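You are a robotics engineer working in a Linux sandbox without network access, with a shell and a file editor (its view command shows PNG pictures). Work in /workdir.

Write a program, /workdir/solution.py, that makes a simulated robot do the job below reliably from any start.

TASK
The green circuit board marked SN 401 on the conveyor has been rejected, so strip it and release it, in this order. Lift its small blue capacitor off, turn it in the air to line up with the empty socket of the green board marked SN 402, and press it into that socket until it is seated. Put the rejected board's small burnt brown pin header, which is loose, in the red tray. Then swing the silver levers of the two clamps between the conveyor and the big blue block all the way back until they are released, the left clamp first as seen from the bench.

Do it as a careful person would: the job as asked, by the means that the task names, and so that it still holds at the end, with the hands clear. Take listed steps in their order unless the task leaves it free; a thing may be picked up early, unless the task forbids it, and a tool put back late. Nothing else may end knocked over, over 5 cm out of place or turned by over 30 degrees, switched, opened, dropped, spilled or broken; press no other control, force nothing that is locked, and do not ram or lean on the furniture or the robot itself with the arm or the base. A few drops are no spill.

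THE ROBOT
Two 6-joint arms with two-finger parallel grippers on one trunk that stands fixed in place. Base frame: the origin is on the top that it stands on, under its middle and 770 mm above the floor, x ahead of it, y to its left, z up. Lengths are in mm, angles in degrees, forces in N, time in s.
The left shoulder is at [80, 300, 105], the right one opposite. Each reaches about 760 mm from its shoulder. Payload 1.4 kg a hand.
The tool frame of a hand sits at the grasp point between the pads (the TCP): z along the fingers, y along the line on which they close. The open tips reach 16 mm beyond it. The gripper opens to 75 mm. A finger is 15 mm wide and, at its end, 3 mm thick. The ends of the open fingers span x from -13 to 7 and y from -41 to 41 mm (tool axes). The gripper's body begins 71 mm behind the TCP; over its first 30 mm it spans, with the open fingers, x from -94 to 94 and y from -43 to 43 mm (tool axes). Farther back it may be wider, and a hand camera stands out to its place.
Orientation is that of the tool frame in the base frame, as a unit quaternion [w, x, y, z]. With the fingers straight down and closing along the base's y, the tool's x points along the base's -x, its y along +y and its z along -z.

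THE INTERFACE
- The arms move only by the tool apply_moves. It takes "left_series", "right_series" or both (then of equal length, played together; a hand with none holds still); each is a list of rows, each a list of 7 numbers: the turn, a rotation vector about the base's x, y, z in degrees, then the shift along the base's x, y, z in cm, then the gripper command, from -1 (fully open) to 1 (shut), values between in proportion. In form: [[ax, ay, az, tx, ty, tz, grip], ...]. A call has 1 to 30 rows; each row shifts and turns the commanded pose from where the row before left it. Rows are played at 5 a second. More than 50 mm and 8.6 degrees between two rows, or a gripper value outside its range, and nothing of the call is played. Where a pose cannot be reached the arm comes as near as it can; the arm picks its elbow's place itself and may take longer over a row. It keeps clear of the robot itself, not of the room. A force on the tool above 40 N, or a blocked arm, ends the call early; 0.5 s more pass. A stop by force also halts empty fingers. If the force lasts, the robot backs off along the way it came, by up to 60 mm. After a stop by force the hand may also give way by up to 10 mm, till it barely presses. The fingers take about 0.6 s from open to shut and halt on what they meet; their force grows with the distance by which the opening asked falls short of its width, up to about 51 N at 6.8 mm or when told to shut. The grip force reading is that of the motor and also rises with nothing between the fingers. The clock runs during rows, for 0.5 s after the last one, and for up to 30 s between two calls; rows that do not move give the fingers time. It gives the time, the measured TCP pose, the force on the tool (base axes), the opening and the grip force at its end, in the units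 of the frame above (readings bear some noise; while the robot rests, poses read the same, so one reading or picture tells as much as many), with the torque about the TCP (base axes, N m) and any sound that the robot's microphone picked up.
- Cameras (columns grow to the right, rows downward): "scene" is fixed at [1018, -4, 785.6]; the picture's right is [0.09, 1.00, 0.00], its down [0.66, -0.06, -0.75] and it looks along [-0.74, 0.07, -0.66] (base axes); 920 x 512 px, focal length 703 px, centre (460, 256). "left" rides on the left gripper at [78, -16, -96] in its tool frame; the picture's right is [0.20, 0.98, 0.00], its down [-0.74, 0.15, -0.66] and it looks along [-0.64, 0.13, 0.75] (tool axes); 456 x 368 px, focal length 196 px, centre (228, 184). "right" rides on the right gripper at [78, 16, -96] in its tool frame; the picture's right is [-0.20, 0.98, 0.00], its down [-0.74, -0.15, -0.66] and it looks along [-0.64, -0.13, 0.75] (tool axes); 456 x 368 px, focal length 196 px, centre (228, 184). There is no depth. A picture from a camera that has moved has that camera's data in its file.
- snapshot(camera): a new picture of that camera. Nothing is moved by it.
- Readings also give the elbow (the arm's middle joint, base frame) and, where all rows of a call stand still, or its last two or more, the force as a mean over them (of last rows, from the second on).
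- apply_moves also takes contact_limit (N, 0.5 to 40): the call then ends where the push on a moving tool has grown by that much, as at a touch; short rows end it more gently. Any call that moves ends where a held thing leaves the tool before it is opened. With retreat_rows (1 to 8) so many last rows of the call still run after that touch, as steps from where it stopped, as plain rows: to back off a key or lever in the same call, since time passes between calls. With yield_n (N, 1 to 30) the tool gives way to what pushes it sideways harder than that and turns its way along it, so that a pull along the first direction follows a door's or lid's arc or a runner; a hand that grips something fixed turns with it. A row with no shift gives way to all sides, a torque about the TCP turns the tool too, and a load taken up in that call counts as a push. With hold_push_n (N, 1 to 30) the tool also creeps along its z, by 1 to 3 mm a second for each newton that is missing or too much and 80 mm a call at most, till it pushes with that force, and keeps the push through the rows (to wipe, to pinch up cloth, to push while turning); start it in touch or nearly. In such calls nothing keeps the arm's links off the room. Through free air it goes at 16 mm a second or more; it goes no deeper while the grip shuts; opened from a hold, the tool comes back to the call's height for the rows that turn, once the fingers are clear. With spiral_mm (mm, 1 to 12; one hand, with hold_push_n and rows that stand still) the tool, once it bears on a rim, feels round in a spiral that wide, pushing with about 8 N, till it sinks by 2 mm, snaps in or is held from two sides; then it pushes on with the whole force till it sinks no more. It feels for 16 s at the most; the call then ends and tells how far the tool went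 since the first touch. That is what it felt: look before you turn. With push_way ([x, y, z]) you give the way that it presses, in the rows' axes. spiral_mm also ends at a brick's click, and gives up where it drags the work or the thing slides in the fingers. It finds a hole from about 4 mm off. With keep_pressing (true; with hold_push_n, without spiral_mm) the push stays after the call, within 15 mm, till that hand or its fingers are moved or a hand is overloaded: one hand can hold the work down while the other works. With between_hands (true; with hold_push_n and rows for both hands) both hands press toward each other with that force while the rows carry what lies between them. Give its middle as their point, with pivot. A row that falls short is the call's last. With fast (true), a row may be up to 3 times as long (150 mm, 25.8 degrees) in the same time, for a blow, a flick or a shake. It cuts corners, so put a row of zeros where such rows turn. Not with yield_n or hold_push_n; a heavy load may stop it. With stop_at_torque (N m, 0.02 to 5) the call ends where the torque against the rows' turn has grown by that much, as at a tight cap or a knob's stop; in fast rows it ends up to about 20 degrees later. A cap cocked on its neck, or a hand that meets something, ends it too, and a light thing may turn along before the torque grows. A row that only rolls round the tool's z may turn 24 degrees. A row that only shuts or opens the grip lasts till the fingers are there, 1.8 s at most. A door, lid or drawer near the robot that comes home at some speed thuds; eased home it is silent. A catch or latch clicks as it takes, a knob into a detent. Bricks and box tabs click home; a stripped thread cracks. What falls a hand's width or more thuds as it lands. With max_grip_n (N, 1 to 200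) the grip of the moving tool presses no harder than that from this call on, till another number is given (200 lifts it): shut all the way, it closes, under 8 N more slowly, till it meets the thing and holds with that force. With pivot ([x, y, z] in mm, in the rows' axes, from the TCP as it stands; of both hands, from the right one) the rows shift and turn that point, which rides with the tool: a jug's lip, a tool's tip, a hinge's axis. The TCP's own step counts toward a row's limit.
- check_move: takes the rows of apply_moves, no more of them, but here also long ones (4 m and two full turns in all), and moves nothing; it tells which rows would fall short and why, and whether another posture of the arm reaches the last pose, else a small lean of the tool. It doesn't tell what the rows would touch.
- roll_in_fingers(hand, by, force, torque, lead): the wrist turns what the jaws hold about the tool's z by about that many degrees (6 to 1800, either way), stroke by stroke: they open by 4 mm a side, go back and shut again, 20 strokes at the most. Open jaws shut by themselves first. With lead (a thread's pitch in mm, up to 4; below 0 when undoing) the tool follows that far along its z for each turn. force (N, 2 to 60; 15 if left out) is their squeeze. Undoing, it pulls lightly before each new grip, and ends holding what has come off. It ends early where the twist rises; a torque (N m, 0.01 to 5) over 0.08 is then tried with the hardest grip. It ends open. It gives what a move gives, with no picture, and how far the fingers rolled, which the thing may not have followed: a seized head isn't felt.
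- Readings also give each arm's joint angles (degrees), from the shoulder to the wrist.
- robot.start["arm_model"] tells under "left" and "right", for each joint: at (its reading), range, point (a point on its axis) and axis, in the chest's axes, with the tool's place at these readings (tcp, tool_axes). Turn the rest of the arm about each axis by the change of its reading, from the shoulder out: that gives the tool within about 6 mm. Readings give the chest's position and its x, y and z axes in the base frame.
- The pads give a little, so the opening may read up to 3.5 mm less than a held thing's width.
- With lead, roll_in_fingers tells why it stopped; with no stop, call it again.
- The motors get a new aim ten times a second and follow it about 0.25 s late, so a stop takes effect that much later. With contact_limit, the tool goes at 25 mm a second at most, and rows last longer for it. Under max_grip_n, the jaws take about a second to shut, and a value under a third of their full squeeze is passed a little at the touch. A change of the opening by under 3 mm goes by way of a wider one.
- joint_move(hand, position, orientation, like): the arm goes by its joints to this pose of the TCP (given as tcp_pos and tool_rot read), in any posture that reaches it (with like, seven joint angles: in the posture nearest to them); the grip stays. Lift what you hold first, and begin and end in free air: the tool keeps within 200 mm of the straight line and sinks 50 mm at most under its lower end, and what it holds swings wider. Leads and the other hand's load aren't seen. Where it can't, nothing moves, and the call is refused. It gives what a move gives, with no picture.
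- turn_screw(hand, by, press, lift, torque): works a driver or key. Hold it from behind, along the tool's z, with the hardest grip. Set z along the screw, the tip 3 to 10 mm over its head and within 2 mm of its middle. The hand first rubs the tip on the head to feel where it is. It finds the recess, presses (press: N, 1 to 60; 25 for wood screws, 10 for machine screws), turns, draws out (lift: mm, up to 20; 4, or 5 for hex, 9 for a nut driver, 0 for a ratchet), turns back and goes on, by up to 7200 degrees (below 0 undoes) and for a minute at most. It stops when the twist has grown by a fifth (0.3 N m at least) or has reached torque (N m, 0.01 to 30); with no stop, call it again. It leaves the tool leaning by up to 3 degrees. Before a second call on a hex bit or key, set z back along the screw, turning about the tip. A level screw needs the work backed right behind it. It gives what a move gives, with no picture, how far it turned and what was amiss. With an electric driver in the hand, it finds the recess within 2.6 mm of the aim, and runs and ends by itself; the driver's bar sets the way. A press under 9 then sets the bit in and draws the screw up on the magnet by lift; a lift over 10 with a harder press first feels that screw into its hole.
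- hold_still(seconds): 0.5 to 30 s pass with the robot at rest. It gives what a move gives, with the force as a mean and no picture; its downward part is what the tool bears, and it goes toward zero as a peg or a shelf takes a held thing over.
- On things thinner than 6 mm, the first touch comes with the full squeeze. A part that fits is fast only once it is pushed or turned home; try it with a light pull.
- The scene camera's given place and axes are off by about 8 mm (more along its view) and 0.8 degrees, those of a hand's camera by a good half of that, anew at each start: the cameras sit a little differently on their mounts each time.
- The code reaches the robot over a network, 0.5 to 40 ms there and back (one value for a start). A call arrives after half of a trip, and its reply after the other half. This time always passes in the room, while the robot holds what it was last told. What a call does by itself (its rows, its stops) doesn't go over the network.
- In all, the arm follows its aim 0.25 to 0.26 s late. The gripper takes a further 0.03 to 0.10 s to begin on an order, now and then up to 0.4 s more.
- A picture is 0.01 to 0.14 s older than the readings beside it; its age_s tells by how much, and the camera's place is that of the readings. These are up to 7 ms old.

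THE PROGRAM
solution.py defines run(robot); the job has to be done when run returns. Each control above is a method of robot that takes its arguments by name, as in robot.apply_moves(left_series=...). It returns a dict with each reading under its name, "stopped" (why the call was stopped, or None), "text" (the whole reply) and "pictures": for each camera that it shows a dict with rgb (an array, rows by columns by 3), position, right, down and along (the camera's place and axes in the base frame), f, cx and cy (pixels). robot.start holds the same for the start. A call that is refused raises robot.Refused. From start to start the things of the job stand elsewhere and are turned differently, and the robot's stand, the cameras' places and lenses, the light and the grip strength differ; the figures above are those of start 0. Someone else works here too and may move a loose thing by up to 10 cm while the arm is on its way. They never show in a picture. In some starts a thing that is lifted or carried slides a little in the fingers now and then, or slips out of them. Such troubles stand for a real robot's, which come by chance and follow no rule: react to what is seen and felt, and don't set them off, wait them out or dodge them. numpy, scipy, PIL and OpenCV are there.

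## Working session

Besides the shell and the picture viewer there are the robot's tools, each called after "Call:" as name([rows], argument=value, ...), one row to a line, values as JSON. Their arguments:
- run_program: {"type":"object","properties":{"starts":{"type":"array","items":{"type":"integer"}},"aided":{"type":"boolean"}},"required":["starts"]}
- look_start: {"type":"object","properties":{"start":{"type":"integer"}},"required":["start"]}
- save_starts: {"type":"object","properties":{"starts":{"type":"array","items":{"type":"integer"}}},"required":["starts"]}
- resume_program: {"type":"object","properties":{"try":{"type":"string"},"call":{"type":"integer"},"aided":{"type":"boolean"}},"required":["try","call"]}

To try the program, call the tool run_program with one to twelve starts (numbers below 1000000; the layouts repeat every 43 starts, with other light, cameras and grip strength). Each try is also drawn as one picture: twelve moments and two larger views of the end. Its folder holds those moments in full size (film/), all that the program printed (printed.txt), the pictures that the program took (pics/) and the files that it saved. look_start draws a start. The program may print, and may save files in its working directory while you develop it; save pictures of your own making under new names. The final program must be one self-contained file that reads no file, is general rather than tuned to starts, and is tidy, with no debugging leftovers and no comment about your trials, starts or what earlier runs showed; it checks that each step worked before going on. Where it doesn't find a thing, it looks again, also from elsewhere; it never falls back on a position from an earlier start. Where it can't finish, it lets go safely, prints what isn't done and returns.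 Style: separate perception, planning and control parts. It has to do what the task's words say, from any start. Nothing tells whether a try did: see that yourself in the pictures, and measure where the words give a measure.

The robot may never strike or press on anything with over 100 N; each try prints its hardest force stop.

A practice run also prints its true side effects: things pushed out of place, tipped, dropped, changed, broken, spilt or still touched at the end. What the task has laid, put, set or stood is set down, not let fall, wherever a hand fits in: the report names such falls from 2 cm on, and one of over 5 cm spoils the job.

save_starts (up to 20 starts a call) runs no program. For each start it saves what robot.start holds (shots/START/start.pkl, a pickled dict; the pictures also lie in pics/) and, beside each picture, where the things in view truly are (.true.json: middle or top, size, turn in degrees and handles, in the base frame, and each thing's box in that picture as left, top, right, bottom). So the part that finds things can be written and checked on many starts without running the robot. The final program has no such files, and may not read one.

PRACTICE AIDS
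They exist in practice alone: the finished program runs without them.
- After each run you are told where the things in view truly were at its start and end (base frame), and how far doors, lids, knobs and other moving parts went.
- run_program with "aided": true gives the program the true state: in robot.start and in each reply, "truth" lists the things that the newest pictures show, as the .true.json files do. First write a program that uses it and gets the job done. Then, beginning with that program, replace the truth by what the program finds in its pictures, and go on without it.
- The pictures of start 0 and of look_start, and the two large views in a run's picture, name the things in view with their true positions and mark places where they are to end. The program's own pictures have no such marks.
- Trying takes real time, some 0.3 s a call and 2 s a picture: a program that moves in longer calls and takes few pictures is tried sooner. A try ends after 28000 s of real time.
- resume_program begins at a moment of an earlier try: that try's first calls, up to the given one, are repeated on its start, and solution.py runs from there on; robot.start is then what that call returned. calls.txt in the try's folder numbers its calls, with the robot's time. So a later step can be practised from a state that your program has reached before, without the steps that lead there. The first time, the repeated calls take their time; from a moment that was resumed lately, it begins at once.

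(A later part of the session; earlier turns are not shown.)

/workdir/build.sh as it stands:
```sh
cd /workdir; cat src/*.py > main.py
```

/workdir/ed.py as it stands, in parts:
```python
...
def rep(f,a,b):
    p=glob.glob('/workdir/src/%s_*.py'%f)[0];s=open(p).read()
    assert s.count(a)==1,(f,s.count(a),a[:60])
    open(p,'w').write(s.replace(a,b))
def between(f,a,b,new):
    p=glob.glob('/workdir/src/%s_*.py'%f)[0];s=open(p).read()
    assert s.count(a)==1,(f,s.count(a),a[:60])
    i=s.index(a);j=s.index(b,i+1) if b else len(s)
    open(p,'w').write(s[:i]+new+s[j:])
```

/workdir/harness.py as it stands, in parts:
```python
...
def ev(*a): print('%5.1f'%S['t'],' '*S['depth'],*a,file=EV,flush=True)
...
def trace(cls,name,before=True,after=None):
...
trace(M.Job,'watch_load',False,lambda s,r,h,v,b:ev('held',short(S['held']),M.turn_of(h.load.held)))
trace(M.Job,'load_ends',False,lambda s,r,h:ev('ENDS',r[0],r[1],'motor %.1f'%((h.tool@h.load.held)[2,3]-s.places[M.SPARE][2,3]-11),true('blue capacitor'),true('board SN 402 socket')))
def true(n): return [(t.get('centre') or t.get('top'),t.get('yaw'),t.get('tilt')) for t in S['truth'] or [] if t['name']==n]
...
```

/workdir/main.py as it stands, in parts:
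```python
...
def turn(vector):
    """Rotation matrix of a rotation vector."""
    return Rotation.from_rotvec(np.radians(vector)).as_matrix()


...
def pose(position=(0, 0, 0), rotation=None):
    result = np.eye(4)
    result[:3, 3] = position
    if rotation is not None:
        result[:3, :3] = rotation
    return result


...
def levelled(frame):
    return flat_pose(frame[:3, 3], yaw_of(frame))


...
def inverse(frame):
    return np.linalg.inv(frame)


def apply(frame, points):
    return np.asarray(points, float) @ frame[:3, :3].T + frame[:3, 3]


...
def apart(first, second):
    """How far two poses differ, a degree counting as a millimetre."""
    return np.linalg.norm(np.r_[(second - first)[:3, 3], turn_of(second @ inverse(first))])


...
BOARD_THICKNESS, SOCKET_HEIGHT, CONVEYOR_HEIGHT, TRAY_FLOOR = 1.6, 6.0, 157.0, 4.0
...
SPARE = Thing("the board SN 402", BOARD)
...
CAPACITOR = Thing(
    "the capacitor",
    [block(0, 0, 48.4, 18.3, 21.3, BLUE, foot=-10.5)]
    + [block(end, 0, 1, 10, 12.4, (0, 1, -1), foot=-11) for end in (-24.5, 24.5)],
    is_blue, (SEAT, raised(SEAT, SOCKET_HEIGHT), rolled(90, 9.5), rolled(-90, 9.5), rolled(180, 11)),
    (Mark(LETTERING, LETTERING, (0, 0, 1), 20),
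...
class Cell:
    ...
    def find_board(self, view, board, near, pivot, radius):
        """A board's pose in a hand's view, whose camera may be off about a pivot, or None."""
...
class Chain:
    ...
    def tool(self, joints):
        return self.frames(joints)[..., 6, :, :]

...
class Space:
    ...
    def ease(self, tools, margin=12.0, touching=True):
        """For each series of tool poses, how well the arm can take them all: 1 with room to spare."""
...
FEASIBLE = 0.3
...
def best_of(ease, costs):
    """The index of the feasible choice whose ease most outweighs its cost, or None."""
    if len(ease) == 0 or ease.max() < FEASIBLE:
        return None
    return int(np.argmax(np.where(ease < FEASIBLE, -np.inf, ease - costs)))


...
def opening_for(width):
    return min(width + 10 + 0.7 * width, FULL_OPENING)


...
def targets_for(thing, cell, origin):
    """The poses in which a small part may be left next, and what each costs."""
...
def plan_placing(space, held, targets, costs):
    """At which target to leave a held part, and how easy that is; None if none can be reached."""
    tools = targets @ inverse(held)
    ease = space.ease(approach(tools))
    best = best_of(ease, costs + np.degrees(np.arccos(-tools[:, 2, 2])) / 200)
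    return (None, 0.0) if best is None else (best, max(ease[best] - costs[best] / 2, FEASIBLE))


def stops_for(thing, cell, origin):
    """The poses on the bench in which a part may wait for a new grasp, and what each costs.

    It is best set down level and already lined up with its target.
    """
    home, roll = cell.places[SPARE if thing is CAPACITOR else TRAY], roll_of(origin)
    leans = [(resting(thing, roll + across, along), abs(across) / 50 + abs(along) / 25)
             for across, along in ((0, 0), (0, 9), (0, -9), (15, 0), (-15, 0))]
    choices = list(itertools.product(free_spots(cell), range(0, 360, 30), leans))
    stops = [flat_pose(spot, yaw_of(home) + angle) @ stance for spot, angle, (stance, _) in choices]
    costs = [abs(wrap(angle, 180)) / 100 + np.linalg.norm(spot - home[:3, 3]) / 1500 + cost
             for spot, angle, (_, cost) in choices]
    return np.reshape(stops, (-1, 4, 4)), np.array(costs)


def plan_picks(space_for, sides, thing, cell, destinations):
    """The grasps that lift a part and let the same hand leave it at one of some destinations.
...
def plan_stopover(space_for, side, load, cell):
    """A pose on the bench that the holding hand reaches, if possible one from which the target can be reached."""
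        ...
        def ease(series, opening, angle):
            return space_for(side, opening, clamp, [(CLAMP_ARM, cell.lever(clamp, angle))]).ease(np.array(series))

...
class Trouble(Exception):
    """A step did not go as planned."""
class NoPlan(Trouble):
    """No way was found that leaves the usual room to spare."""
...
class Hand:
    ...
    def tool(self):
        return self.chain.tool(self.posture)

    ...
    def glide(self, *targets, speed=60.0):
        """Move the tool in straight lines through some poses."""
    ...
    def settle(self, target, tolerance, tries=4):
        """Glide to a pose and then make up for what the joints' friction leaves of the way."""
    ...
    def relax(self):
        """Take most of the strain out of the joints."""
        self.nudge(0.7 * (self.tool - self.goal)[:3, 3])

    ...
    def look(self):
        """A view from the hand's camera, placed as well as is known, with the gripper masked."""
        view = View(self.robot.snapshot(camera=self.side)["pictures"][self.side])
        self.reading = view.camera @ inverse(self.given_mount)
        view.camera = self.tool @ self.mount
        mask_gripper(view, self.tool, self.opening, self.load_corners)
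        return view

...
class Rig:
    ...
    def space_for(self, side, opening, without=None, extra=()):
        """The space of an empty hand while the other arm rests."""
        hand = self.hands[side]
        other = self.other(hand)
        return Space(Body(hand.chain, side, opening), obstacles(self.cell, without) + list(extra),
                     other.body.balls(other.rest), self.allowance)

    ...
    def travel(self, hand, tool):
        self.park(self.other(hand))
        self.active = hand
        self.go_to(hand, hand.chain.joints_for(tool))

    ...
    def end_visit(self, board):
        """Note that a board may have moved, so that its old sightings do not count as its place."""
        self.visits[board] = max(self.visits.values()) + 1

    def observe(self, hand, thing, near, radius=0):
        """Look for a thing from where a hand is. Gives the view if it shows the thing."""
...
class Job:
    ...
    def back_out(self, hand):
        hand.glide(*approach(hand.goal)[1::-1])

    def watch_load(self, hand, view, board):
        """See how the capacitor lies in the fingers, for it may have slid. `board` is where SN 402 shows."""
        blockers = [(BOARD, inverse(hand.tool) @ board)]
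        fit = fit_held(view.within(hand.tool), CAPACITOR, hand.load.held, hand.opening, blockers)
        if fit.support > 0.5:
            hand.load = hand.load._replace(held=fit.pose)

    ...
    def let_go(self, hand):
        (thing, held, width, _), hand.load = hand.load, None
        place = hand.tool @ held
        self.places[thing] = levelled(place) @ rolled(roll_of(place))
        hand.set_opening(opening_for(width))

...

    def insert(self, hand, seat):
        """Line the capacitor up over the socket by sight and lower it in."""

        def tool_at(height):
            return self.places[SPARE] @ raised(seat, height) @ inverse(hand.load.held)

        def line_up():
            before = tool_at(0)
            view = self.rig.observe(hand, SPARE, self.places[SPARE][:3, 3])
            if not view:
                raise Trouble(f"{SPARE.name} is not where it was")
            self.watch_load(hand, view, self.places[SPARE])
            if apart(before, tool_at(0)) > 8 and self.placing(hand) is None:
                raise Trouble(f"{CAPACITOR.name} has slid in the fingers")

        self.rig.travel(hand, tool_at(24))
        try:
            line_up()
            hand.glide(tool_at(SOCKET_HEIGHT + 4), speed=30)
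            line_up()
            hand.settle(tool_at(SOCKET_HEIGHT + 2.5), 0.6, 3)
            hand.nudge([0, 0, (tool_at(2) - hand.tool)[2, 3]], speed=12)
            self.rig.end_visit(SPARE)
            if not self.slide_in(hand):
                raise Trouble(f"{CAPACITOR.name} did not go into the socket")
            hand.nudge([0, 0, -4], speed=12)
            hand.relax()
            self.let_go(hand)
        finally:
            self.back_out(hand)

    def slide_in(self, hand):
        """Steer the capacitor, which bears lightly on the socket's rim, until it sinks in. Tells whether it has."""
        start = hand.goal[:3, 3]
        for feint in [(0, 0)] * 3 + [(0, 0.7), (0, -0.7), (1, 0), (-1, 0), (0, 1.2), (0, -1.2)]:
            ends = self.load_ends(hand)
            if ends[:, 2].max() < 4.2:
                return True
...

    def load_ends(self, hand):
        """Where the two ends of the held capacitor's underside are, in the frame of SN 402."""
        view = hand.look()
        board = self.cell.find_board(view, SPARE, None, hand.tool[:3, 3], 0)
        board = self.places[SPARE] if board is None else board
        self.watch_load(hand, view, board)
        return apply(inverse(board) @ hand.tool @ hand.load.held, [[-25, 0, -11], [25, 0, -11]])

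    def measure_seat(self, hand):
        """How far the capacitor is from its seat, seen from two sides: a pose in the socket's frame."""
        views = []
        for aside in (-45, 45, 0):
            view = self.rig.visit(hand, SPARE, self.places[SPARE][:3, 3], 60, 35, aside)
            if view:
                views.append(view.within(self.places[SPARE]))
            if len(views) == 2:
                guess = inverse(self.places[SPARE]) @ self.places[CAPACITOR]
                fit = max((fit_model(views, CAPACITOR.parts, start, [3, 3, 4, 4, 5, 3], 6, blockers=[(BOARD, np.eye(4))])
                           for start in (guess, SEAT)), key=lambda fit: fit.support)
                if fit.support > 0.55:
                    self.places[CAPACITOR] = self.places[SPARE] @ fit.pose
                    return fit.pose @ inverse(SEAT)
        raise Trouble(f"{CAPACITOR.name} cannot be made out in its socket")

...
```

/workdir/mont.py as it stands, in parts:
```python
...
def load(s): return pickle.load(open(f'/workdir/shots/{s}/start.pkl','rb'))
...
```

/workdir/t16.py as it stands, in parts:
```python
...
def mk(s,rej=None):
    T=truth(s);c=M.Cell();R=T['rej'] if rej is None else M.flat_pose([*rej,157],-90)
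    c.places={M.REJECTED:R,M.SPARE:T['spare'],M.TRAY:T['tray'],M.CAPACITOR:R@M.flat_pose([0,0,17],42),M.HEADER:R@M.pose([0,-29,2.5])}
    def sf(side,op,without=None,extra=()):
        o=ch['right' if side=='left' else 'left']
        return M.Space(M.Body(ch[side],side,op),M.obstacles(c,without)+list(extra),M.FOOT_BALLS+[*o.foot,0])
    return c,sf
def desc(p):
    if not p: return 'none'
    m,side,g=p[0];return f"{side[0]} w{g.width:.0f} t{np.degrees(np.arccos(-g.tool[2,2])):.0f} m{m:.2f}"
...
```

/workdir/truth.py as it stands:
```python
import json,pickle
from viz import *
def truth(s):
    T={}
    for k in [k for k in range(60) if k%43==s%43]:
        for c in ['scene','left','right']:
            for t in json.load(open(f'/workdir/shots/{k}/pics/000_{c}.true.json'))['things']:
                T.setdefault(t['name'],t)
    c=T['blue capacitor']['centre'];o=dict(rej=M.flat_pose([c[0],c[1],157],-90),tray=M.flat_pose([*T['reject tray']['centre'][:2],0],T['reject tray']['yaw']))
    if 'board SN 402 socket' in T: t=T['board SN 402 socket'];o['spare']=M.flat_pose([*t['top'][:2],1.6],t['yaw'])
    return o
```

```bash
cd /workdir && cat src/a_geometry.py src/b_models.py src/k_chain.py src/l_room.py
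```

```text
"""Strips the rejected board SN 401 and releases its clamps.

The capacitor goes into the socket of SN 402, the burnt header into the red tray, and then
the left and the right clamp lever are swung back. Models of the things are fitted to the
pictures, and each sighting of a board also corrects the arm's own errors.

Poses are 4 x 4 matrices, lengths are in mm, angles in degrees.
"""
import copy
import itertools
from collections import namedtuple
from dataclasses import dataclass

import cv2
import numpy as np
from scipy.optimize import least_squares
from scipy.spatial.transform import Rotation

# ======================================================================================
# Geometry
# ======================================================================================


def turn(vector):
    """Rotation matrix of a rotation vector."""
    return Rotation.from_rotvec(np.radians(vector)).as_matrix()


def turn_of(matrix):
    """Rotation vector of a rotation matrix."""
    return np.degrees(Rotation.from_matrix(matrix[:3, :3]).as_rotvec())


def pose(position=(0, 0, 0), rotation=None):
    result = np.eye(4)
    result[:3, 3] = position
    if rotation is not None:
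        result[:3, :3] = rotation
    return result


def flat_pose(position, yaw=0.0):
    return pose(position, turn([0, 0, yaw]))


def raised(frame, height):
    return pose([0, 0, height]) @ frame


def rolled(angle, height=0.0):
    return pose([0, 0, height], turn([angle, 0, 0]))


def levelled(frame):
    return flat_pose(frame[:3, 3], yaw_of(frame))


def roll_of(frame):
    """How far a pose is rolled about its x axis, to the nearest quarter turn."""
    return 90 * round(np.degrees(np.arctan2(frame[2, 1], frame[2, 2])) / 90)


def inverse(frame):
    return np.linalg.inv(frame)


def apply(frame, points):
    return np.asarray(points, float) @ frame[:3, :3].T + frame[:3, 3]


def bearing(vector):
    return float(np.degrees(np.arctan2(vector[1], vector[0])))


def yaw_of(frame):
    return bearing(frame[:3, 0])


def wrap(angle, period=360.0):
    return (angle + period / 2) % period - period / 2


def unit(vectors):
    return vectors / np.maximum(np.linalg.norm(vectors, axis=-1, keepdims=True), 1e-9)


def blend(first, second, share):
    """The pose that lies a share of the way from one pose to another."""
    rotation = turn(share * turn_of(second @ inverse(first))) @ first[:3, :3]
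    return pose(first[:3, 3] + share * (second - first)[:3, 3], rotation)


def apart(first, second):
    """How far two poses differ, a degree counting as a millimetre."""
    return np.linalg.norm(np.r_[(second - first)[:3, 3], turn_of(second @ inverse(first))])


# ======================================================================================
# Models: the shapes and colours of the things
# ======================================================================================

# A part is a box, a line or a rod in its thing's frame. Its cue is the mix of red, green and
# blue that is higher inside its outline than outside.
Part = namedtuple("Part", "low high cue kind inside", defaults=[None, "solid", None])
DARK, PALE, BROWN, NOT_RED = (-0.1, -0.7, -0.2), (0.8, 0.0, 0.2), (0.35, -1.0, 0.2), (-1.0, 0.5, 0.3)
GREEN, BLUE, RED, GOLD = (-1.0, 1.0, 0.0), (0.0, -1.0, 1.0), (1.0, -1.0, 0.0), (1.0, 0.0, -0.6)


def block(x, y, length, width, height, cue=None, kind="solid", foot=0.0):
    return Part((x - length / 2, y - width / 2, foot), (x + length / 2, y + width / 2, foot + height),
                cue, kind)


def corners_of(part):
    return np.array(list(itertools.product(*zip(part.low, part.high))), float)


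def tint(rgb, cue):
    """How strongly a colour shows, whatever the brightness."""
    return rgb @ np.array(cue, np.float32) / (rgb.max(-1) + 25)


def is_blue(rgb):
    return (tint(rgb, (-0.5, -0.5, 1)) > 0.2) & (tint(rgb, BLUE) > 0.12)


def is_red(rgb):
    return tint(rgb, (1, -0.6, -0.4)) > 0.27


def is_brown(rgb):
    redness = tint(rgb, RED)
    warm = (tint(rgb, (1, 0, -1)) > 0.07) & (tint(rgb, (0, 1, -1)) < 0.16)
    return warm & (redness > 0.02) & (redness < 0.36) & (rgb[..., 0] > 25) & (rgb[..., 1] < 130)


@dataclass(eq=False)
class Thing:
    """Something to look for. Its first part is its body; a stance is a way to rest on a surface."""
    name: str
    parts: list
    colour: object = None
    stances: tuple = (np.eye(4),)
    marks: tuple = ()

    @property
    def corners(self):
        return corners_of(self.parts[0])

    def shift(self, first, second):
        """How far a corner moves at most between two poses."""
        return np.linalg.norm(apply(second - first, self.corners), axis=1).max()


BOARD_THICKNESS, SOCKET_HEIGHT, CONVEYOR_HEIGHT, TRAY_FLOOR = 1.6, 6.0, 157.0, 4.0
BOARD = [
    block(0, 0, 158, 82, BOARD_THICKNESS, GREEN, "print", -BOARD_THICKNESS),
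    block(0, 0, 57.7, 26.8, SOCKET_HEIGHT, PALE),
    block(0, 0, 52, 21, SOCKET_HEIGHT, (-0.8, 0, -0.2), "opening"),
    block(-52, 4, 19.8, 19.8, 2.1, DARK),
    block(-50, -22, 15.8, 6.8, 2.1, DARK),
    block(0, 26, 17.8, 6.8, 2.1, DARK),
    block(52, 16, 21.8, 8.8, 2.1, DARK),
    block(52, -4, 21.8, 8.8, 2.1, DARK),
    block(50.5, -28, 45, 13.8, 0, PALE, "print"),
    block(-15.5, -37.9, 65, 5.4, 0, GOLD, "print"),
]
REJECTED = Thing("the board SN 401", BOARD)
SPARE = Thing("the board SN 402", BOARD)
TRAY = Thing("the red tray", [block(0, 0, 160, 110, 32, RED)], is_red)
HEADER = Thing("the burnt pin header", [block(0, 0, 17.5, 9.8, 4.8, BROWN, foot=-2.5)],
               is_brown, (rolled(0, 2.5), rolled(90, 5), rolled(180, 8)))
SEAT = pose([0, 0, 11])
# Pale marks tell which way up a thing lies: a patch on the mark, a patch to compare it with,
# the normal of their face, and how many percent of the second patch are plain.
Mark = namedtuple("Mark", "pale plain normal percent", defaults=[80])
LETTERING = block(0, 0, 38, 13, 0, foot=10.8)
CAPACITOR = Thing(
    "the capacitor",
    [block(0, 0, 48.4, 18.3, 21.3, BLUE, foot=-10.5)]
    + [block(end, 0, 1, 10, 12.4, (0, 1, -1), foot=-11) for end in (-24.5, 24.5)],
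    is_blue, (SEAT, raised(SEAT, SOCKET_HEIGHT), rolled(90, 9.5), rolled(-90, 9.5), rolled(180, 11)),
    (Mark(LETTERING, LETTERING, (0, 0, 1), 20),
     *(Mark(block(25 * end, 0, 0, 5, 3, foot=-9.5), block(24 * end, 0, 0, 8, 3, foot=5), (end, 0, 0))
       for end in (-1, 1)),
     *(Mark(block(18 * end, 0, 3, 8, 0, foot=-10.5), block(0, 0, 20, 8, 0, foot=-10.5), (0, 0, -1))
       for end in (-1, 1))))

# The station's frame lies on the rejected board, with x pointing away from the bench. A clamp
# turns about its pivot there, from CLAMPED down to zero, which is released.
STATION = flat_pose((0, 0, 0), 90)
BENCH_EDGE = -170.0
CONVEYOR = Part((-82, -900, -400), (500, 900, 2))
PIVOTS = {"left": (93, 52, 45.5), "right": (93, -75, 43.5)}
CLAMPED = 58.0
ROD = turn([0, 0, -CLAMPED]) @ [0.87, 0, 0.49]
LEVER = [Part(5 * ROD, 24 * ROD, PALE, "rod", 3.4)]
# Seen from above, the clamp's L-shaped arm is paler than the rail and darker than the board.
LEVER_AND_ARM = LEVER + [block(x, y, length, width, 0, cue, "print", -2)
                         for x, y, length, width in ((0, 29, 7, 44), (-5.5, 48, 18, 11)) for cue in (PALE, DARK)]


# ======================================================================================
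# Planning
# ======================================================================================


def tool_axes(heading, tilt, roll=0.0):
    """Fingers that lean forward from straight down; at no roll the camera is underneath."""
    return Rotation.from_euler("ZYZ", [heading, 180 - tilt, roll], degrees=True).as_matrix()


class Chain:
    """An arm's six joints: heading, shoulder, elbow, wrist pitch, wrist sway and roll."""

    AXES = np.array([[0, 0, 1], [0, 1, 0], [0, 1, 0], [0, 1, 0], [1, 0, 0], [0, 0, 1]], float)
    BENDS = (15.0, 150.0)

    def __init__(self, model, chest):
        moving = [k for k, (low, high) in enumerate(model["range"]) if high > low]
        points = np.array(model["point"])[moving] + chest
        axes = np.array(model["axis"])[moving]
        tool = pose(np.add(model["tcp"], chest),
                    Rotation.from_matrix(np.transpose(model["tool_axes"])).as_matrix())
        wrist = points[5] + axes[5] * np.dot(points[4] - points[5], axes[5])
        self.foot = np.r_[points[0, :2], points[1, 2]]
        self.hand = apply(inverse(tool), wrist)
        self.links = np.linalg.norm(np.diff([self.foot, *points[1:4], wrist], axis=0), axis=1)
        joints = self.joints_for(tool)
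        signs = np.sign(np.einsum("kij,kj,ki->k", self.frames(joints)[:6, :3, :3], self.AXES, axes))
        spans = np.array(model["range"])[moving] - np.array(model["at"])[moving, None]
        self.limits = np.sort(joints[:, None] + signs[:, None] * spans, axis=1)
        self.limits[2] = self.BENDS
        self.caution = 0.0

    def frames(self, joints):
        """The frame after each joint, and the tool's; for one posture or an array of them."""
        joints = np.asarray(joints, float)
        steps = np.tile(np.eye(4), joints.shape[:-1] + (7, 1, 1))
        steps[..., :6, :3, :3] = turn((joints[..., None] * self.AXES).reshape(-1, 3)).reshape(
            joints.shape + (3, 3))
        steps[..., 0, :3, 3] = self.foot
        steps[..., 1, 0, 3] = self.links[0]
        steps[..., 2:5, 2, 3] = self.links[1:]
        steps[..., 6, :3, 3] = -self.hand
        for k in range(1, 7):
            steps[..., k, :, :] = steps[..., k - 1, :, :] @ steps[..., k, :, :]
        return steps

    def tool(self, joints):
        return self.frames(joints)[..., 6, :, :]

    def joints_for(self, tools):
        """The posture, elbow up, for one or more tool poses; stretched out where they are too far."""
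        tools = np.asarray(tools)
        x, y, z = np.moveaxis(tools[..., :3, :3] @ self.hand + tools[..., :3, 3] - self.foot, -1, 0)
        heading = np.arctan2(y, x)
        cos, sin = np.cos(heading)[..., None], np.sin(heading)[..., None]
        ahead = cos * tools[..., 0, :3] + sin * tools[..., 1, :3]
        across = cos * tools[..., 1, :3] - sin * tools[..., 0, :3]
        pitch = np.arctan2(ahead[..., 2], tools[..., 2, 2]) % (2 * np.pi)
        sway = -np.arcsin(np.clip(across[..., 2], -1, 1))
        roll = np.arctan2(across[..., 0], across[..., 1])
        offset, upper, fore, last = self.links
        out, up = np.hypot(x, y) - offset - last * np.sin(pitch), z - last * np.cos(pitch)
        elbow = np.arccos(np.clip((out ** 2 + up ** 2 - upper ** 2 - fore ** 2) / (2 * upper * fore), -1, 1))
        shoulder = np.arctan2(out, up) - np.arctan2(fore * np.sin(elbow), upper + fore * np.cos(elbow))
        return np.degrees(np.stack([heading, shoulder, elbow, pitch - shoulder - elbow, sway, roll], -1))

    def slack(self, joints):
        """How far the nearest joint is from its end."""
        return np.minimum(joints - self.limits[:, 0], self.limits[:, 1] - joints).min(-1)


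# The furniture, in the station's frame.
FURNITURE = [
    CONVEYOR, Part((-105, -900, -400), (-82, 900, -12)),
    Part((245, -200, 0), (500, 250, 200)),
    Part((86, 46, 0), (128, 114, 36)), Part((86, -82, 0), (128, -13, 34)),
    Part((-570, 425, -160), (-220, 900, -10)), Part((-620, -900, -160), (-190, -505, -60))]
# Where furniture may stand as long as the station has not been found, in the base frame.
UNSEEN_FURNITURE = [Part((410, -900, 0), (900, 900, 215)), Part((-200, 340, 0), (410, 900, 150)),
                    Part((-200, -900, 0), (410, -380, 100))]
BENCH_AND_POLE = [block(0, 0, 3000, 3000, 100, foot=-100), block(0, 0, 36, 36, 1000), block(0, 0, 84, 84, 95)]
CLAMP_ARM = [Part((-4, -4, -8), (4, 52, 0)), Part((-17, 40, -45), (4, 55, 0))]
CLAMP_HANDLE = [Part((-4, -22, 0), (15, 4, 15))]
BULK = {
    REJECTED: BOARD[1:2], SPARE: BOARD[:2], CAPACITOR: CAPACITOR.parts[:1],
    HEADER: [block(0, 0, 18, 10, 11, foot=-2.5)],
    TRAY: [block(x, y, length, width, 32) for x, y, length, width in
           [(78, 0, 4, 110), (-78, 0, 4, 110), (0, 53, 160, 4), (0, -53, 160, 4)]]}

# Balls round an arm: (number of the joint frame, centre, radius). The tool's frame is number 6.
ARM_BALLS = [(1, (0, 0, 130), 42), (2, (0, 0, 0), 48), (2, (-20, 0, 65), 45), (2, (-20, 0, 125), 42),
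             (2, (-10, 0, 190), 42), (3, (0, 0, 0), 42), (3, (-40, 0, 74), 36), (4, (0, 0, 0), 36),
             (6, (-44, 0, -125), 34), (6, (-68, -22, -82), 30), (6, (-68, 22, -82), 30),
             (6, (-18, -22, -84), 28), (6, (-18, 22, -84), 28), (6, (-62, 0, -52), 20),
             (6, (10, 0, -118), 16), (6, (45, -10, -112), 14), (6, (85, -17, -103), 15)]
FOOT_BALLS = np.array([(0, 0, -85, 40), (0, 0, -45, 40), (0, 0, 0, 45)], float)
# The robot does not let a wrist or hand come nearer than this to its own foot.
KEEP_OUT = np.array([(0, 0, -85, 92), (0, 0, -45, 92), (0, 0, 0, 68)], float)


def obstacles(cell, without=None):
    """The boxes that an arm has to keep clear of, as (parts, pose)."""
    boxes = [(BENCH_AND_POLE, np.eye(4))]
    boxes += [(BULK[thing], place) for thing, place in cell.places.items() if thing is not without]
    if REJECTED not in cell.places:
        return boxes + [(UNSEEN_FURNITURE, np.eye(4))]
    boxes += [(CLAMP_ARM + CLAMP_HANDLE, cell.lever(clamp)) for clamp in PIVOTS if clamp != without]
    return boxes + [(FURNITURE, cell.station)]


class Body:
    """An arm with its fingers and its load, wrapped in balls."""

    def __init__(self, chain, side, opening, load=()):
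        self.chain = chain
        fingers = np.concatenate(finger_corners(opening))
        balls = [(number, np.multiply(centre, [1, 1 if side == "left" else -1, 1]), radius)
                 for number, centre, radius in ARM_BALLS] + [(6, point, 0) for point in (*fingers, *load)]
        self.numbers, self.centres, self.radii = (np.array(column) for column in zip(*balls))
        self.tips = np.r_[np.zeros(len(ARM_BALLS)), fingers[:, 2] >= 0, np.ones(len(load))] > 0

    def centres_in(self, postures):
        frames = self.chain.frames(postures)[..., self.numbers, :3, :]
        return np.einsum("...kij,kj->...ki", frames[..., :3], self.centres) + frames[..., 3]

    def balls(self, posture):
        arm = np.c_[self.centres_in(posture), self.radii][:len(ARM_BALLS)]
        return np.r_[arm, FOOT_BALLS + [*self.chain.foot, 0]]


def joint_distance(first, second):
    return np.linalg.norm((first - second) * [1, 1, 0.8, 0.5, 0.4, 0.3], axis=-1)


class Space:
    """The free space of one arm among boxes and the balls of the other arm.

    With an allowance, less room than usual counts as enough.
    """

    def __init__(self, body, boxes, balls, allowance=0.0):
        self.body, self.chain, self.allowance = body, body.chain, allowance
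        pairs = [(part, frame) for parts, frame in boxes for part in parts]
        self.into = inverse([frame @ pose(np.add(part.low, part.high) / 2) for part, frame in pairs])
        self.halves = np.array([np.subtract(part.high, part.low) / 2 for part, _ in pairs])
        self.balls = balls

    def clearance(self, postures, touching=False):
        """The least gap in each posture. When `touching`, the tips and the load may graze a floor."""
        centres = self.body.centres_in(np.atleast_2d(postures))
        grazing = self.body.tips & touching
        centres[:, grazing, 2] += 5
        gaps = np.full(centres.shape[:2], np.inf)
        for into, half in zip(self.into, self.halves):
            beyond = np.abs(apply(into, centres)) - half
            gaps = np.minimum(gaps, np.linalg.norm(np.maximum(beyond, 0), axis=-1) + np.minimum(beyond.max(-1), 0))
        for ball in self.balls:
            gaps = np.minimum(gaps, np.linalg.norm(centres - ball[:3], axis=-1) - ball[3])
        for ball in KEEP_OUT + [*self.chain.foot, self.chain.caution]:
            away = np.linalg.norm(centres - ball[:3], axis=-1) - ball[3]
            gaps = np.where(self.body.numbers > 2, np.minimum(gaps, away), gaps)
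        gaps -= self.body.radii
        return np.where(grazing & (gaps > 0), np.inf, gaps).min(-1)

    def ease(self, tools, margin=12.0, touching=True):
        """For each series of tool poses, how well the arm can take them all: 1 with room to spare."""
        postures = self.chain.joints_for(tools)
        ease = np.minimum(self.chain.slack(postures).min(-1) / 10, 1)
        for index in range(postures.shape[1]):
            open_to = ease > -self.allowance
            if open_to.any():
                ease[open_to] = np.minimum(ease[open_to], self.clearance(postures[open_to, index], touching) / margin)
        return ease + self.allowance

    def route(self, start, goal, margin=25.0):
        """Postures from start to goal between which the joints can move evenly, or None."""
        ends = np.array([start, goal])
        allowed = np.minimum(self.clearance(ends) - 3, margin)

        def free(first, second):
            postures = np.linspace(first, second, 2 + int(joint_distance(first, second) / 2.5))
            needed = np.min(allowed + 1.5 * joint_distance(postures[:, None], ends), 1)
            return np.all(self.clearance(postures) >= np.minimum(needed, margin))

        if free(start, goal):
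            return [start, goal]
        chance = np.random.default_rng(0)
        for count, spread in ((40, 12), (100, 25), (250, 45)):
            vias = start + (goal - start) * np.clip(chance.uniform(-0.3, 1.3, (count, 1)), 0, 1)
            vias += chance.normal(0, spread, (count, 6))
            vias = vias[(self.chain.slack(vias) > 6) & (self.clearance(vias) > margin)]
            firsts = [via for via in vias if free(start, via)]
            lasts = [via for via in vias if free(via, goal)]
            ways = sorted((np.array([start, first, last, goal]) for first in firsts for last in lasts),
                          key=lambda way: joint_distance(way[1:], way[:-1]).sum())
            for way in ways[:200]:
                if free(way[1], way[2]):
                    return list(way)
        return None
```

```bash
cd /workdir && cat runs/027_start11/calls.txt | sed -n '48,75p' | cut -c1-150; awk '$1>=241 && $1<=345' runs/027_start11/events.txt | cut -c1-170 | head -70; cat exp_solution.py; head -50 exp.py
```

```text
48 94.2 s apply_moves
49 94.2 s snapshot
50 95.1 s apply_moves
51 95.1 s snapshot
52 96.0 s apply_moves
53 96.0 s snapshot
54 96.8 s apply_moves
55 96.8 s snapshot
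56 98.5 s apply_moves
57 98.5 s snapshot
58 99.4 s apply_moves
59 99.4 s snapshot
60 101.0 s apply_moves
61 101.0 s snapshot
62 103.1 s apply_moves
63 104.6 s apply_moves
64 104.6 s snapshot
65 106.3 s apply_moves
66 106.3 s snapshot
67 108.2 s apply_moves
68 108.2 s snapshot
69 109.1 s apply_moves
70 109.8 s apply_moves
71 110.5 s apply_moves
72 112.2 s apply_moves
73 112.2 s snapshot
74 113.9 s apply_moves
75 113.9 s snapshot
241.3     reg 402 0.88 n471 [ -0.   -0.3  -0.5  -3.6  -4.4   3.6 -16.7 -15.4  -1.7]
241.3   observe 402 v71 [115.2  72.7   2.4]/-89.6
241.3  seat [ 0.1  0.2 -0. ] [ -0.9   1.1 179.6]
246.1  overview tray[ 242.1 -197.8    0. ]/88.0
246.1  locate header
246.1   prepare l
251.5     reg 401 0.78 n342 [  0.   -0.2  -0.5  -3.5  -4.4   3.3 -16.8 -15.2  -1.5]
251.5   observe header v73 [554.   25.7 159. ]/97.4
251.5  pick l header w18 t50
254.6     reg 401 0.61 n265 [  0.   -0.3  -0.5  -3.4  -4.3   3.4 -16.3 -15.   -1.6]
254.6   observe header v74 [552.4  24.6 159.4]/94.3
257.1     reg 401 0.57 n223 [ -0.5  -0.1  -0.7  -3.5  -4.4   3.1 -17.6 -12.4  -1.8]
257.1   observe header v75 NOT SEEN
264.4   TROUBLE the burnt pin header is not where it was
264.4  locate header
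264.4   prepare l
266.7     reg 401 0.71 n193 [ -0.5  -0.1  -0.8  -3.4  -4.5   3.1 -17.3 -12.5  -2.5]
266.7   observe header v76 [550.2  26.5 159.6]/91.8
266.7  pick l header w18 t48
270.4     reg 401 0.64 n268 [ -0.4  -0.2  -0.7  -3.3  -4.4   3.2 -17.  -12.4  -2.3]
270.4   observe header v77 [550.8  23.5 158.8]/92.7
272.9     reg 401 0.57 n255 [ -0.4  -0.2  -0.7  -3.4  -4.4   3.3 -16.8 -12.5  -2.1]
272.9   observe header v78 [552.2  25.6 159.4]/91.3
281.3   settled [ 0.7 -0.1  1. ]
282.4   shut 16.8
284.5  deliver l
289.8   observe tray v79 [ 252.3 -218.9    0. ]/91.0
289.8   set_down l [ 252.3 -218.9   10.6]/1.0 tray
291.5    observe tray v80 [ 252.3 -217.3    0. ]/91.0
295.1    let go [ 251.9 -213.    24.8]/90.7
297.2  locate header
297.2   prepare l
299.6   observe header v81 [ 251.1 -213.4   12.5]/0.3
299.6  locate tray l
299.6   prepare l
304.4   observe tray v82 [ 249.9 -214.2    0. ]/89.0
304.4  release left
310.4   lever left v83 True 0.42 n54 58.0 [0. 0. 0.] [58.0]
310.4   lever left v84 True 0.41 n52 58.0 [0. 0. 0.] [58.0]
310.4   locate 401 l
310.4    prepare l
318.8      reg 401 0.81 n335 [ -0.4  -0.2  -0.7  -3.4  -4.4   3.3 -16.7 -12.5  -2. ]
318.8    observe 401 v85 [581.5  24.5 157.3]/-89.3
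325.1   lever left v86 True 0.41 n52 58.0 [0. 0. 0.] [58.0]
325.1   locate 401 l
325.1    prepare l
331.7      reg 401 0.82 n349 [ -0.4  -0.2  -0.6  -3.4  -4.4   3.3 -16.7 -12.6  -1.9]
331.7    observe 401 v87 [580.9  24.3 156.5]/-89.3
335.4     reg 401 False [ -0.4  -0.2  -0.6  -3.4  -4.4   3.3 -16.7 -12.6  -1.9]
335.4   lever left v88 True 1.00 n14 58.0 [0.5 1.9 1.4] [58.0]
335.4   swing_lever l left left t68 [-18.4 -18.4]
337.4      reg 401 False [ -0.4  -0.2  -0.6  -3.4  -4.4   3.3 -16.7 -12.6  -1.9]
337.4    lever left v89 True 1.00 n12 58.0 [0.3 1.9 1.5] [58.0]
340.1    settled [-0.7  1.4  0.8]
341.0    shut 5.8
import sys
sys.path.insert(0,"/workdir")
from exp import run
import harness as H,main as M,numpy as np,pickle
def run(robot):
    j=M.Job(robot);rig=j.rig;out=[];rng=np.random.default_rng(1)
    rig.scene_view()
    for side in ('left','right'):
        hand=rig.hands[side];o=hand.outward
        rig.travel(hand,M.pose([200,150*o,70],M.tool_axes(-50*o,10)));hand.set_opening(41)
        n=0
        while n<(420 if side=='left' else 130):
            p=[rng.uniform(50,190),rng.uniform(-40,190)*o,rng.uniform(10,70)]
            T=M.pose(p,M.tool_axes(M.bearing(p-hand.chain.foot)+rng.uniform(-100,100),rng.uniform(-20,55)))
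            q=hand.chain.joints_for(T)
            if hand.chain.slack(q)<3: continue
            sp=M.Space(hand.body,[(M.BENCH_AND_POLE[1:],np.eye(4))],np.zeros((0,4)));c=sp.clearance(q)[0]
            if not -5<c<55: continue
            row=[*M.turn_of(T@M.inverse(hand.aim)).tolist(),*((T-hand.aim)[:3,3]/10).tolist(),hand.grip]
            r=robot.check_move(**{side+'_series':[row]});n+=1
            out.append((side,T,q,c,r['text']))
    pickle.dump(out,open('keep.pkl','wb'))
```

```bash
cd /workdir && cat > e8.py <<'EOF'
from ed import *
between('m','def stops_for(','def stops_for(','') if False else None
rep('m','def stops_for(thing, cell, origin):','''def entry_way(seat, end, side):
    """The poses, in the frame of SN 402, by which the capacitor enters the socket one corner first.

    It hovers aslant, comes closer, dips that corner in well clear of the walls, slides it into the
    socket's corner, sinks to the floor, and is levelled there.
    """
    corner = np.array([25 * end, 9.5 * side, 0])
    aslant = pose(corner, turn([-15 * side, 6 * end, 0])) @ pose(-corner) @ levelled(seat)
    stages = [(-5, -2.5, 26), (-5, -2.5, 11), (-5, -2.5, 3.3), (4, 3.5, 3.3), (4.5, 4.5, 0.5), (5, 5, -1.5)]
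    return np.array([pose(np.multiply(stage, [end, side, 1])) @ stance
                     for stage, stance in zip(stages, [aslant] * 5 + [seat])])


def plan_entry(space, board, seat, held):
    """The way into the socket that is easiest for the arm, or None."""
    ways = np.array([entry_way(seat, end, side) for end, side in itertools.product((-1, 1), repeat=2)])
    tools = board @ ways[:, :4] @ inverse(held)
    best = best_of(space.ease(tools) + FEASIBLE, np.degrees(np.arccos(-tools[:, 0, 2, 2])) / 200)
    return None if best is None else ways[best]


def stops_for(thing, cell, origin):''')
between('r','    def insert(self, hand, seat):','    def load_ends(self, hand):','''    def insert(self, hand, seat):
        """Line the capacitor up over the socket by sight, and work it in with one corner first."""
        space = self.rig.space_for(hand.side, hand.opening)
        way = plan_entry(space, self.places[SPARE], seat, hand.load.held)
        if way is None:
            raise NoPlan(f"the {hand.side} hand has no way into the socket")

        def tools():
            return self.places[SPARE] @ way @ inverse(hand.load.held)

        def line_up():
            before = tools()[0]
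            view = self.rig.observe(hand, SPARE, self.places[SPARE][:3, 3])
            if not view:
                raise Trouble(f"{SPARE.name} is not where it was")
            self.watch_load(hand, view, self.places[SPARE])
            if apart(before, tools()[0]) > 8 and space.ease(tools()[None, :4])[0] < 0:
                raise Trouble(f"{CAPACITOR.name} has slid in the fingers")

        self.rig.travel(hand, tools()[0])
        try:
            line_up()
            hand.glide(tools()[1], speed=30)
            line_up()
            hand.settle(tools()[2], 1.2, 2)
            self.rig.end_visit(SPARE)
            if self.load_heights(hand).min() > SOCKET_HEIGHT - 0.7:
                raise Trouble(f"{CAPACITOR.name} has missed the socket")
            hand.glide(*tools()[3:], speed=15)
            if self.load_heights(hand).max() > SOCKET_HEIGHT - 0.7:
                raise Trouble(f"{CAPACITOR.name} did not go into the socket")
            hand.relax()
            self.let_go(hand)
        finally:
            self.back_out(hand)

''')
between('r','    def load_ends(self, hand):','    def measure_seat(','''    def load_heights(self, hand):
        """How high above SN 402 the lower corners of the held capacitor are seen to be."""
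        view = hand.look()
        board = self.cell.find_board(view, SPARE, None, hand.tool[:3, 3], 0)
        board = self.places[SPARE] if board is None else board
        self.watch_load(hand, view, board)
        corners = list(itertools.product((-25, 25), (-9.5, 9.5), [-11]))
        return apply(inverse(board) @ hand.tool @ hand.load.held, corners)[:, 2]

''')
EOF
python e8.py && sh build.sh && python - <<'EOF'
import re
s=open('/workdir/harness.py').read()
a=s.index("trace(M.Job,'load_ends'");b=s.index("\n",a)
s=s[:a]+"trace(M.Job,'load_heights',False,lambda s,r,h:ev('ENDS',r,'lag',(h.tool-h.goal)[:3,3],h.force,true('blue capacitor'),true('board SN 402 socket')))"+s[b:]
open('/workdir/harness.py','w').write(s)
EOF
cat t16.py; cat ed.py
```

```text
from truth import *
import time,sys
np.set_printoptions(precision=0,suppress=True,linewidth=170)
st=load(0);ch={h:M.Chain(st['arm_model'][h],np.array(st['chest position'])) for h in('left','right')}
def mk(s,rej=None):
    T=truth(s);c=M.Cell();R=T['rej'] if rej is None else M.flat_pose([*rej,157],-90)
    c.places={M.REJECTED:R,M.SPARE:T['spare'],M.TRAY:T['tray'],M.CAPACITOR:R@M.flat_pose([0,0,17],42),M.HEADER:R@M.pose([0,-29,2.5])}
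    def sf(side,op,without=None,extra=()):
        o=ch['right' if side=='left' else 'left']
        return M.Space(M.Body(ch[side],side,op),M.obstacles(c,without)+list(extra),M.FOOT_BALLS+[*o.foot,0])
    return c,sf
def desc(p):
    if not p: return 'none'
    m,side,g=p[0];return f"{side[0]} w{g.width:.0f} t{np.degrees(np.arccos(-g.tool[2,2])):.0f} m{m:.2f}"
if __name__=='__main__':
  for s in range(43):
    if 'spare' not in truth(s): continue
    c,sf=mk(s);line=f'{s} {c.places[M.REJECTED][:2,3]}'
    for th in (M.CAPACITOR,M.HEADER):
        t=time.time();p=M.plan_picks(sf,ch,th,c,M.targets_for);line+=' | '+desc(p)
        if not p:
            p=M.plan_picks(sf,ch,th,c,M.stops_for);line+=' > '+desc(p)
            if p:
                stp=M.plan_stopover(sf,p[0][1],M.Load(th,M.inverse(p[0][2].tool),p[0][2].width,c.places[th]),c)
                if stp is None: line+=' NO STOP'
                else: c.places[th]=stp;line+=f' stop {stp[:2,3]} {M.wrap(M.yaw_of(stp)-M.yaw_of(c.places[M.SPARE]),180):.0f} '+desc(M.plan_picks(sf,ch,th,c,M.targets_for))
        line+=' %.1fs'%(time.time()-t);c.places[M.CAPACITOR]=c.places[M.SPARE]@M.SEAT
    print(line)
"""rep(file, old, new): exact unique replacement in src"""
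import glob
def rep(f,a,b):
    p=glob.glob('/workdir/src/%s_*.py'%f)[0];s=open(p).read()
    assert s.count(a)==1,(f,s.count(a),a[:60])
    open(p,'w').write(s.replace(a,b))
def between(f,a,b,new):
    p=glob.glob('/workdir/src/%s_*.py'%f)[0];s=open(p).read()
    assert s.count(a)==1,(f,s.count(a),a[:60])
    i=s.index(a);j=s.index(b,i+1) if b else len(s)
    open(p,'w').write(s[:i]+new+s[j:])
```

```bash
cd /workdir && cat > t38.py <<'EOF'
from t16 import *
import itertools
np.set_printoptions(precision=2)
for s in range(43):
    if 'spare' not in truth(s): continue
    c,sf=mk(s);th=M.CAPACITOR
    p=M.plan_picks(sf,ch,th,c,M.targets_for);tag=''
    if not p:
        p=M.plan_picks(sf,ch,th,c,M.stops_for);tag='stop'
        c.places[th]=M.levelled(M.plan_stopover(sf,p[0][1],M.Load(th,M.inverse(p[0][2].tool),p[0][2].width,c.places[th]),c))
        p=M.plan_picks(sf,ch,th,c,M.targets_for)
    m,side,g=p[0];held=M.inverse(g.tool);o=c.places.pop(th)
    T,co=M.targets_for(th,c,o);b,e=M.plan_placing(sf(side,M.opening_for(g.width)),held,T,co)
    seat=M.inverse(c.places[M.SPARE])@T[b]
    ways=np.array([M.entry_way(seat,e_,s_) for e_,s_ in itertools.product((-1,1),repeat=2)])
    tools=c.places[M.SPARE]@ways[:,:4]@M.inverse(held)
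    print(s,tag,desc(p),'e%.2f'%e,sf(side,g.width).ease(tools),np.degrees(np.arccos(-tools[:,0,2,2])).round())
EOF
export OMP_NUM_THREADS=1; time python t38.py
```

```text
0  l w18 t36 m0.87 e1.00 [1.   1.   0.84 0.78] [33. 33. 44. 44.]
1  l w18 t50 m0.19 e0.44 [ 0.15 -0.68  1.    0.42] [57. 57. 46. 46.]
2  l w18 t46 m0.78 e1.00 [0.68 1.   1.   1.  ] [54. 54. 42. 42.]
3  l w18 t38 m0.85 e1.00 [1. 1. 1. 1.] [35. 35. 46. 46.]
4 stop l w18 t20 m1.00 e1.00 [1. 1. 1. 1.] [20. 20. 30. 30.]
5  l w18 t38 m0.15 e0.30 [ 1.   -0.09  1.   -0.15] [46. 46. 35. 35.]
6  l w18 t50 m0.75 e1.00 [ 1.    0.83  0.88 -0.25] [46. 46. 57. 57.]
7  l w18 t38 m0.85 e1.00 [1.   0.28 1.   0.95] [46. 46. 35. 35.]
8  l w18 t38 m0.85 e1.00 [1.   0.59 1.   1.  ] [46. 46. 35. 35.]
9  l w18 t38 m0.85 e1.00 [1. 1. 1. 1.] [35. 35. 46. 46.]
10  l w18 t34 m0.32 e0.44 [-0.11  1.   -0.41  1.  ] [42. 42. 31. 31.]
11 stop r w18 t20 m1.00 e1.00 [-0.19  1.   -0.28  1.  ] [20. 20. 30. 30.]
12  l w18 t46 m0.46 e0.76 [ 0.86 -0.21  1.    1.  ] [54. 54. 42. 42.]
13  l w18 t42 m0.82 e1.00 [1.   0.83 1.   1.  ] [50. 50. 38. 38.]
14  l w18 t48 m0.77 e1.00 [ 0.55 -0.01  1.    1.  ] [56. 56. 44. 44.]
15 stop r w18 t20 m1.00 e1.00 [-0.6   1.   -0.66  1.  ] [20. 20. 30. 30.]
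16  l w18 t46 m0.27 e0.49 [ 0.26 -0.05  0.76  1.  ] [54. 54. 42. 42.]
17  l w18 t46 m0.78 e1.00 [1.   1.   0.27 0.94] [42. 42. 54. 54.]
18  l w18 t38 m0.85 e1.00 [1. 1. 1. 1.] [46. 46. 35. 35.]
19  l w18 t38 m0.85 e1.00 [1. 1. 1. 1.] [35. 35. 46. 46.]
20 stop l w18 t12 m0.93 e1.00 [ 1.   -0.16  1.    1.  ] [23. 23. 16. 16.]
21 stop l w18 t12 m0.92 e0.98 [ 1.    1.   -0.07  1.  ] [16. 16. 23. 23.]
22  l w18 t38 m0.58 e0.73 [ 1.   -0.13  1.   -0.1 ] [46. 46. 35. 35.]
23  l w18 t42 m0.82 e1.00 [1. 1. 1. 1.] [50. 50. 38. 38.]
25  l w18 t38 m0.85 e1.00 [1. 1. 1. 1.] [35. 35. 46. 46.]
26  l w18 t36 m0.87 e1.00 [1. 1. 1. 1.] [33. 33. 44. 44.]
27 stop r w18 t20 m1.00 e1.00 [-0.43  1.   -0.47  1.  ] [20. 20. 30. 30.]
28  l w18 t38 m0.85 e1.00 [ 0.06  1.   -0.16  1.  ] [35. 35. 46. 46.]
29 stop l w18 t20 m1.00 e1.00 [-0.41  1.    0.29  1.  ] [30. 30. 20. 20.]
30  l w18 t48 m0.77 e1.00 [0.55 1.   1.   1.  ] [56. 56. 44. 44.]
31 stop r w18 t18 m0.95 e0.97 [-1.4   1.   -1.59  1.  ] [19. 19. 28. 28.]
33  l w18 t50 m0.75 e1.00 [-0.1   0.88  1.    1.  ] [57. 57. 46. 46.]
34  l w18 t38 m0.85 e1.00 [ 0.82  1.   -0.48  1.  ] [35. 35. 46. 46.]
35 stop l w18 t20 m1.00 e1.00 [1. 1. 1. 1.] [20. 20. 30. 30.]
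36  l w18 t38 m0.85 e1.00 [0.95 1.   1.   1.  ] [46. 46. 35. 35.]
37  l w18 t38 m0.85 e1.00 [1. 1. 1. 1.] [46. 46. 35. 35.]
38  r w48 t50 m0.46 e1.00 [-0.8  1.  -0.5  1. ] [65. 35. 65. 35.]
39  l w18 t50 m0.75 e1.00 [1.   1.   0.61 0.15] [46. 46. 57. 57.]
40  l w18 t36 m0.64 e0.77 [1.   1.   1.   0.76] [33. 33. 44. 44.]
41  l w18 t38 m0.61 e0.76 [-0.09  1.   -0.13  1.  ] [35. 35. 46. 46.]
42  l w18 t38 m0.85 e1.00 [1. 1. 1. 1.] [35. 35. 46. 46.]
real	0m26.677s
user	0m26.306s
sys	0m0.248s
```

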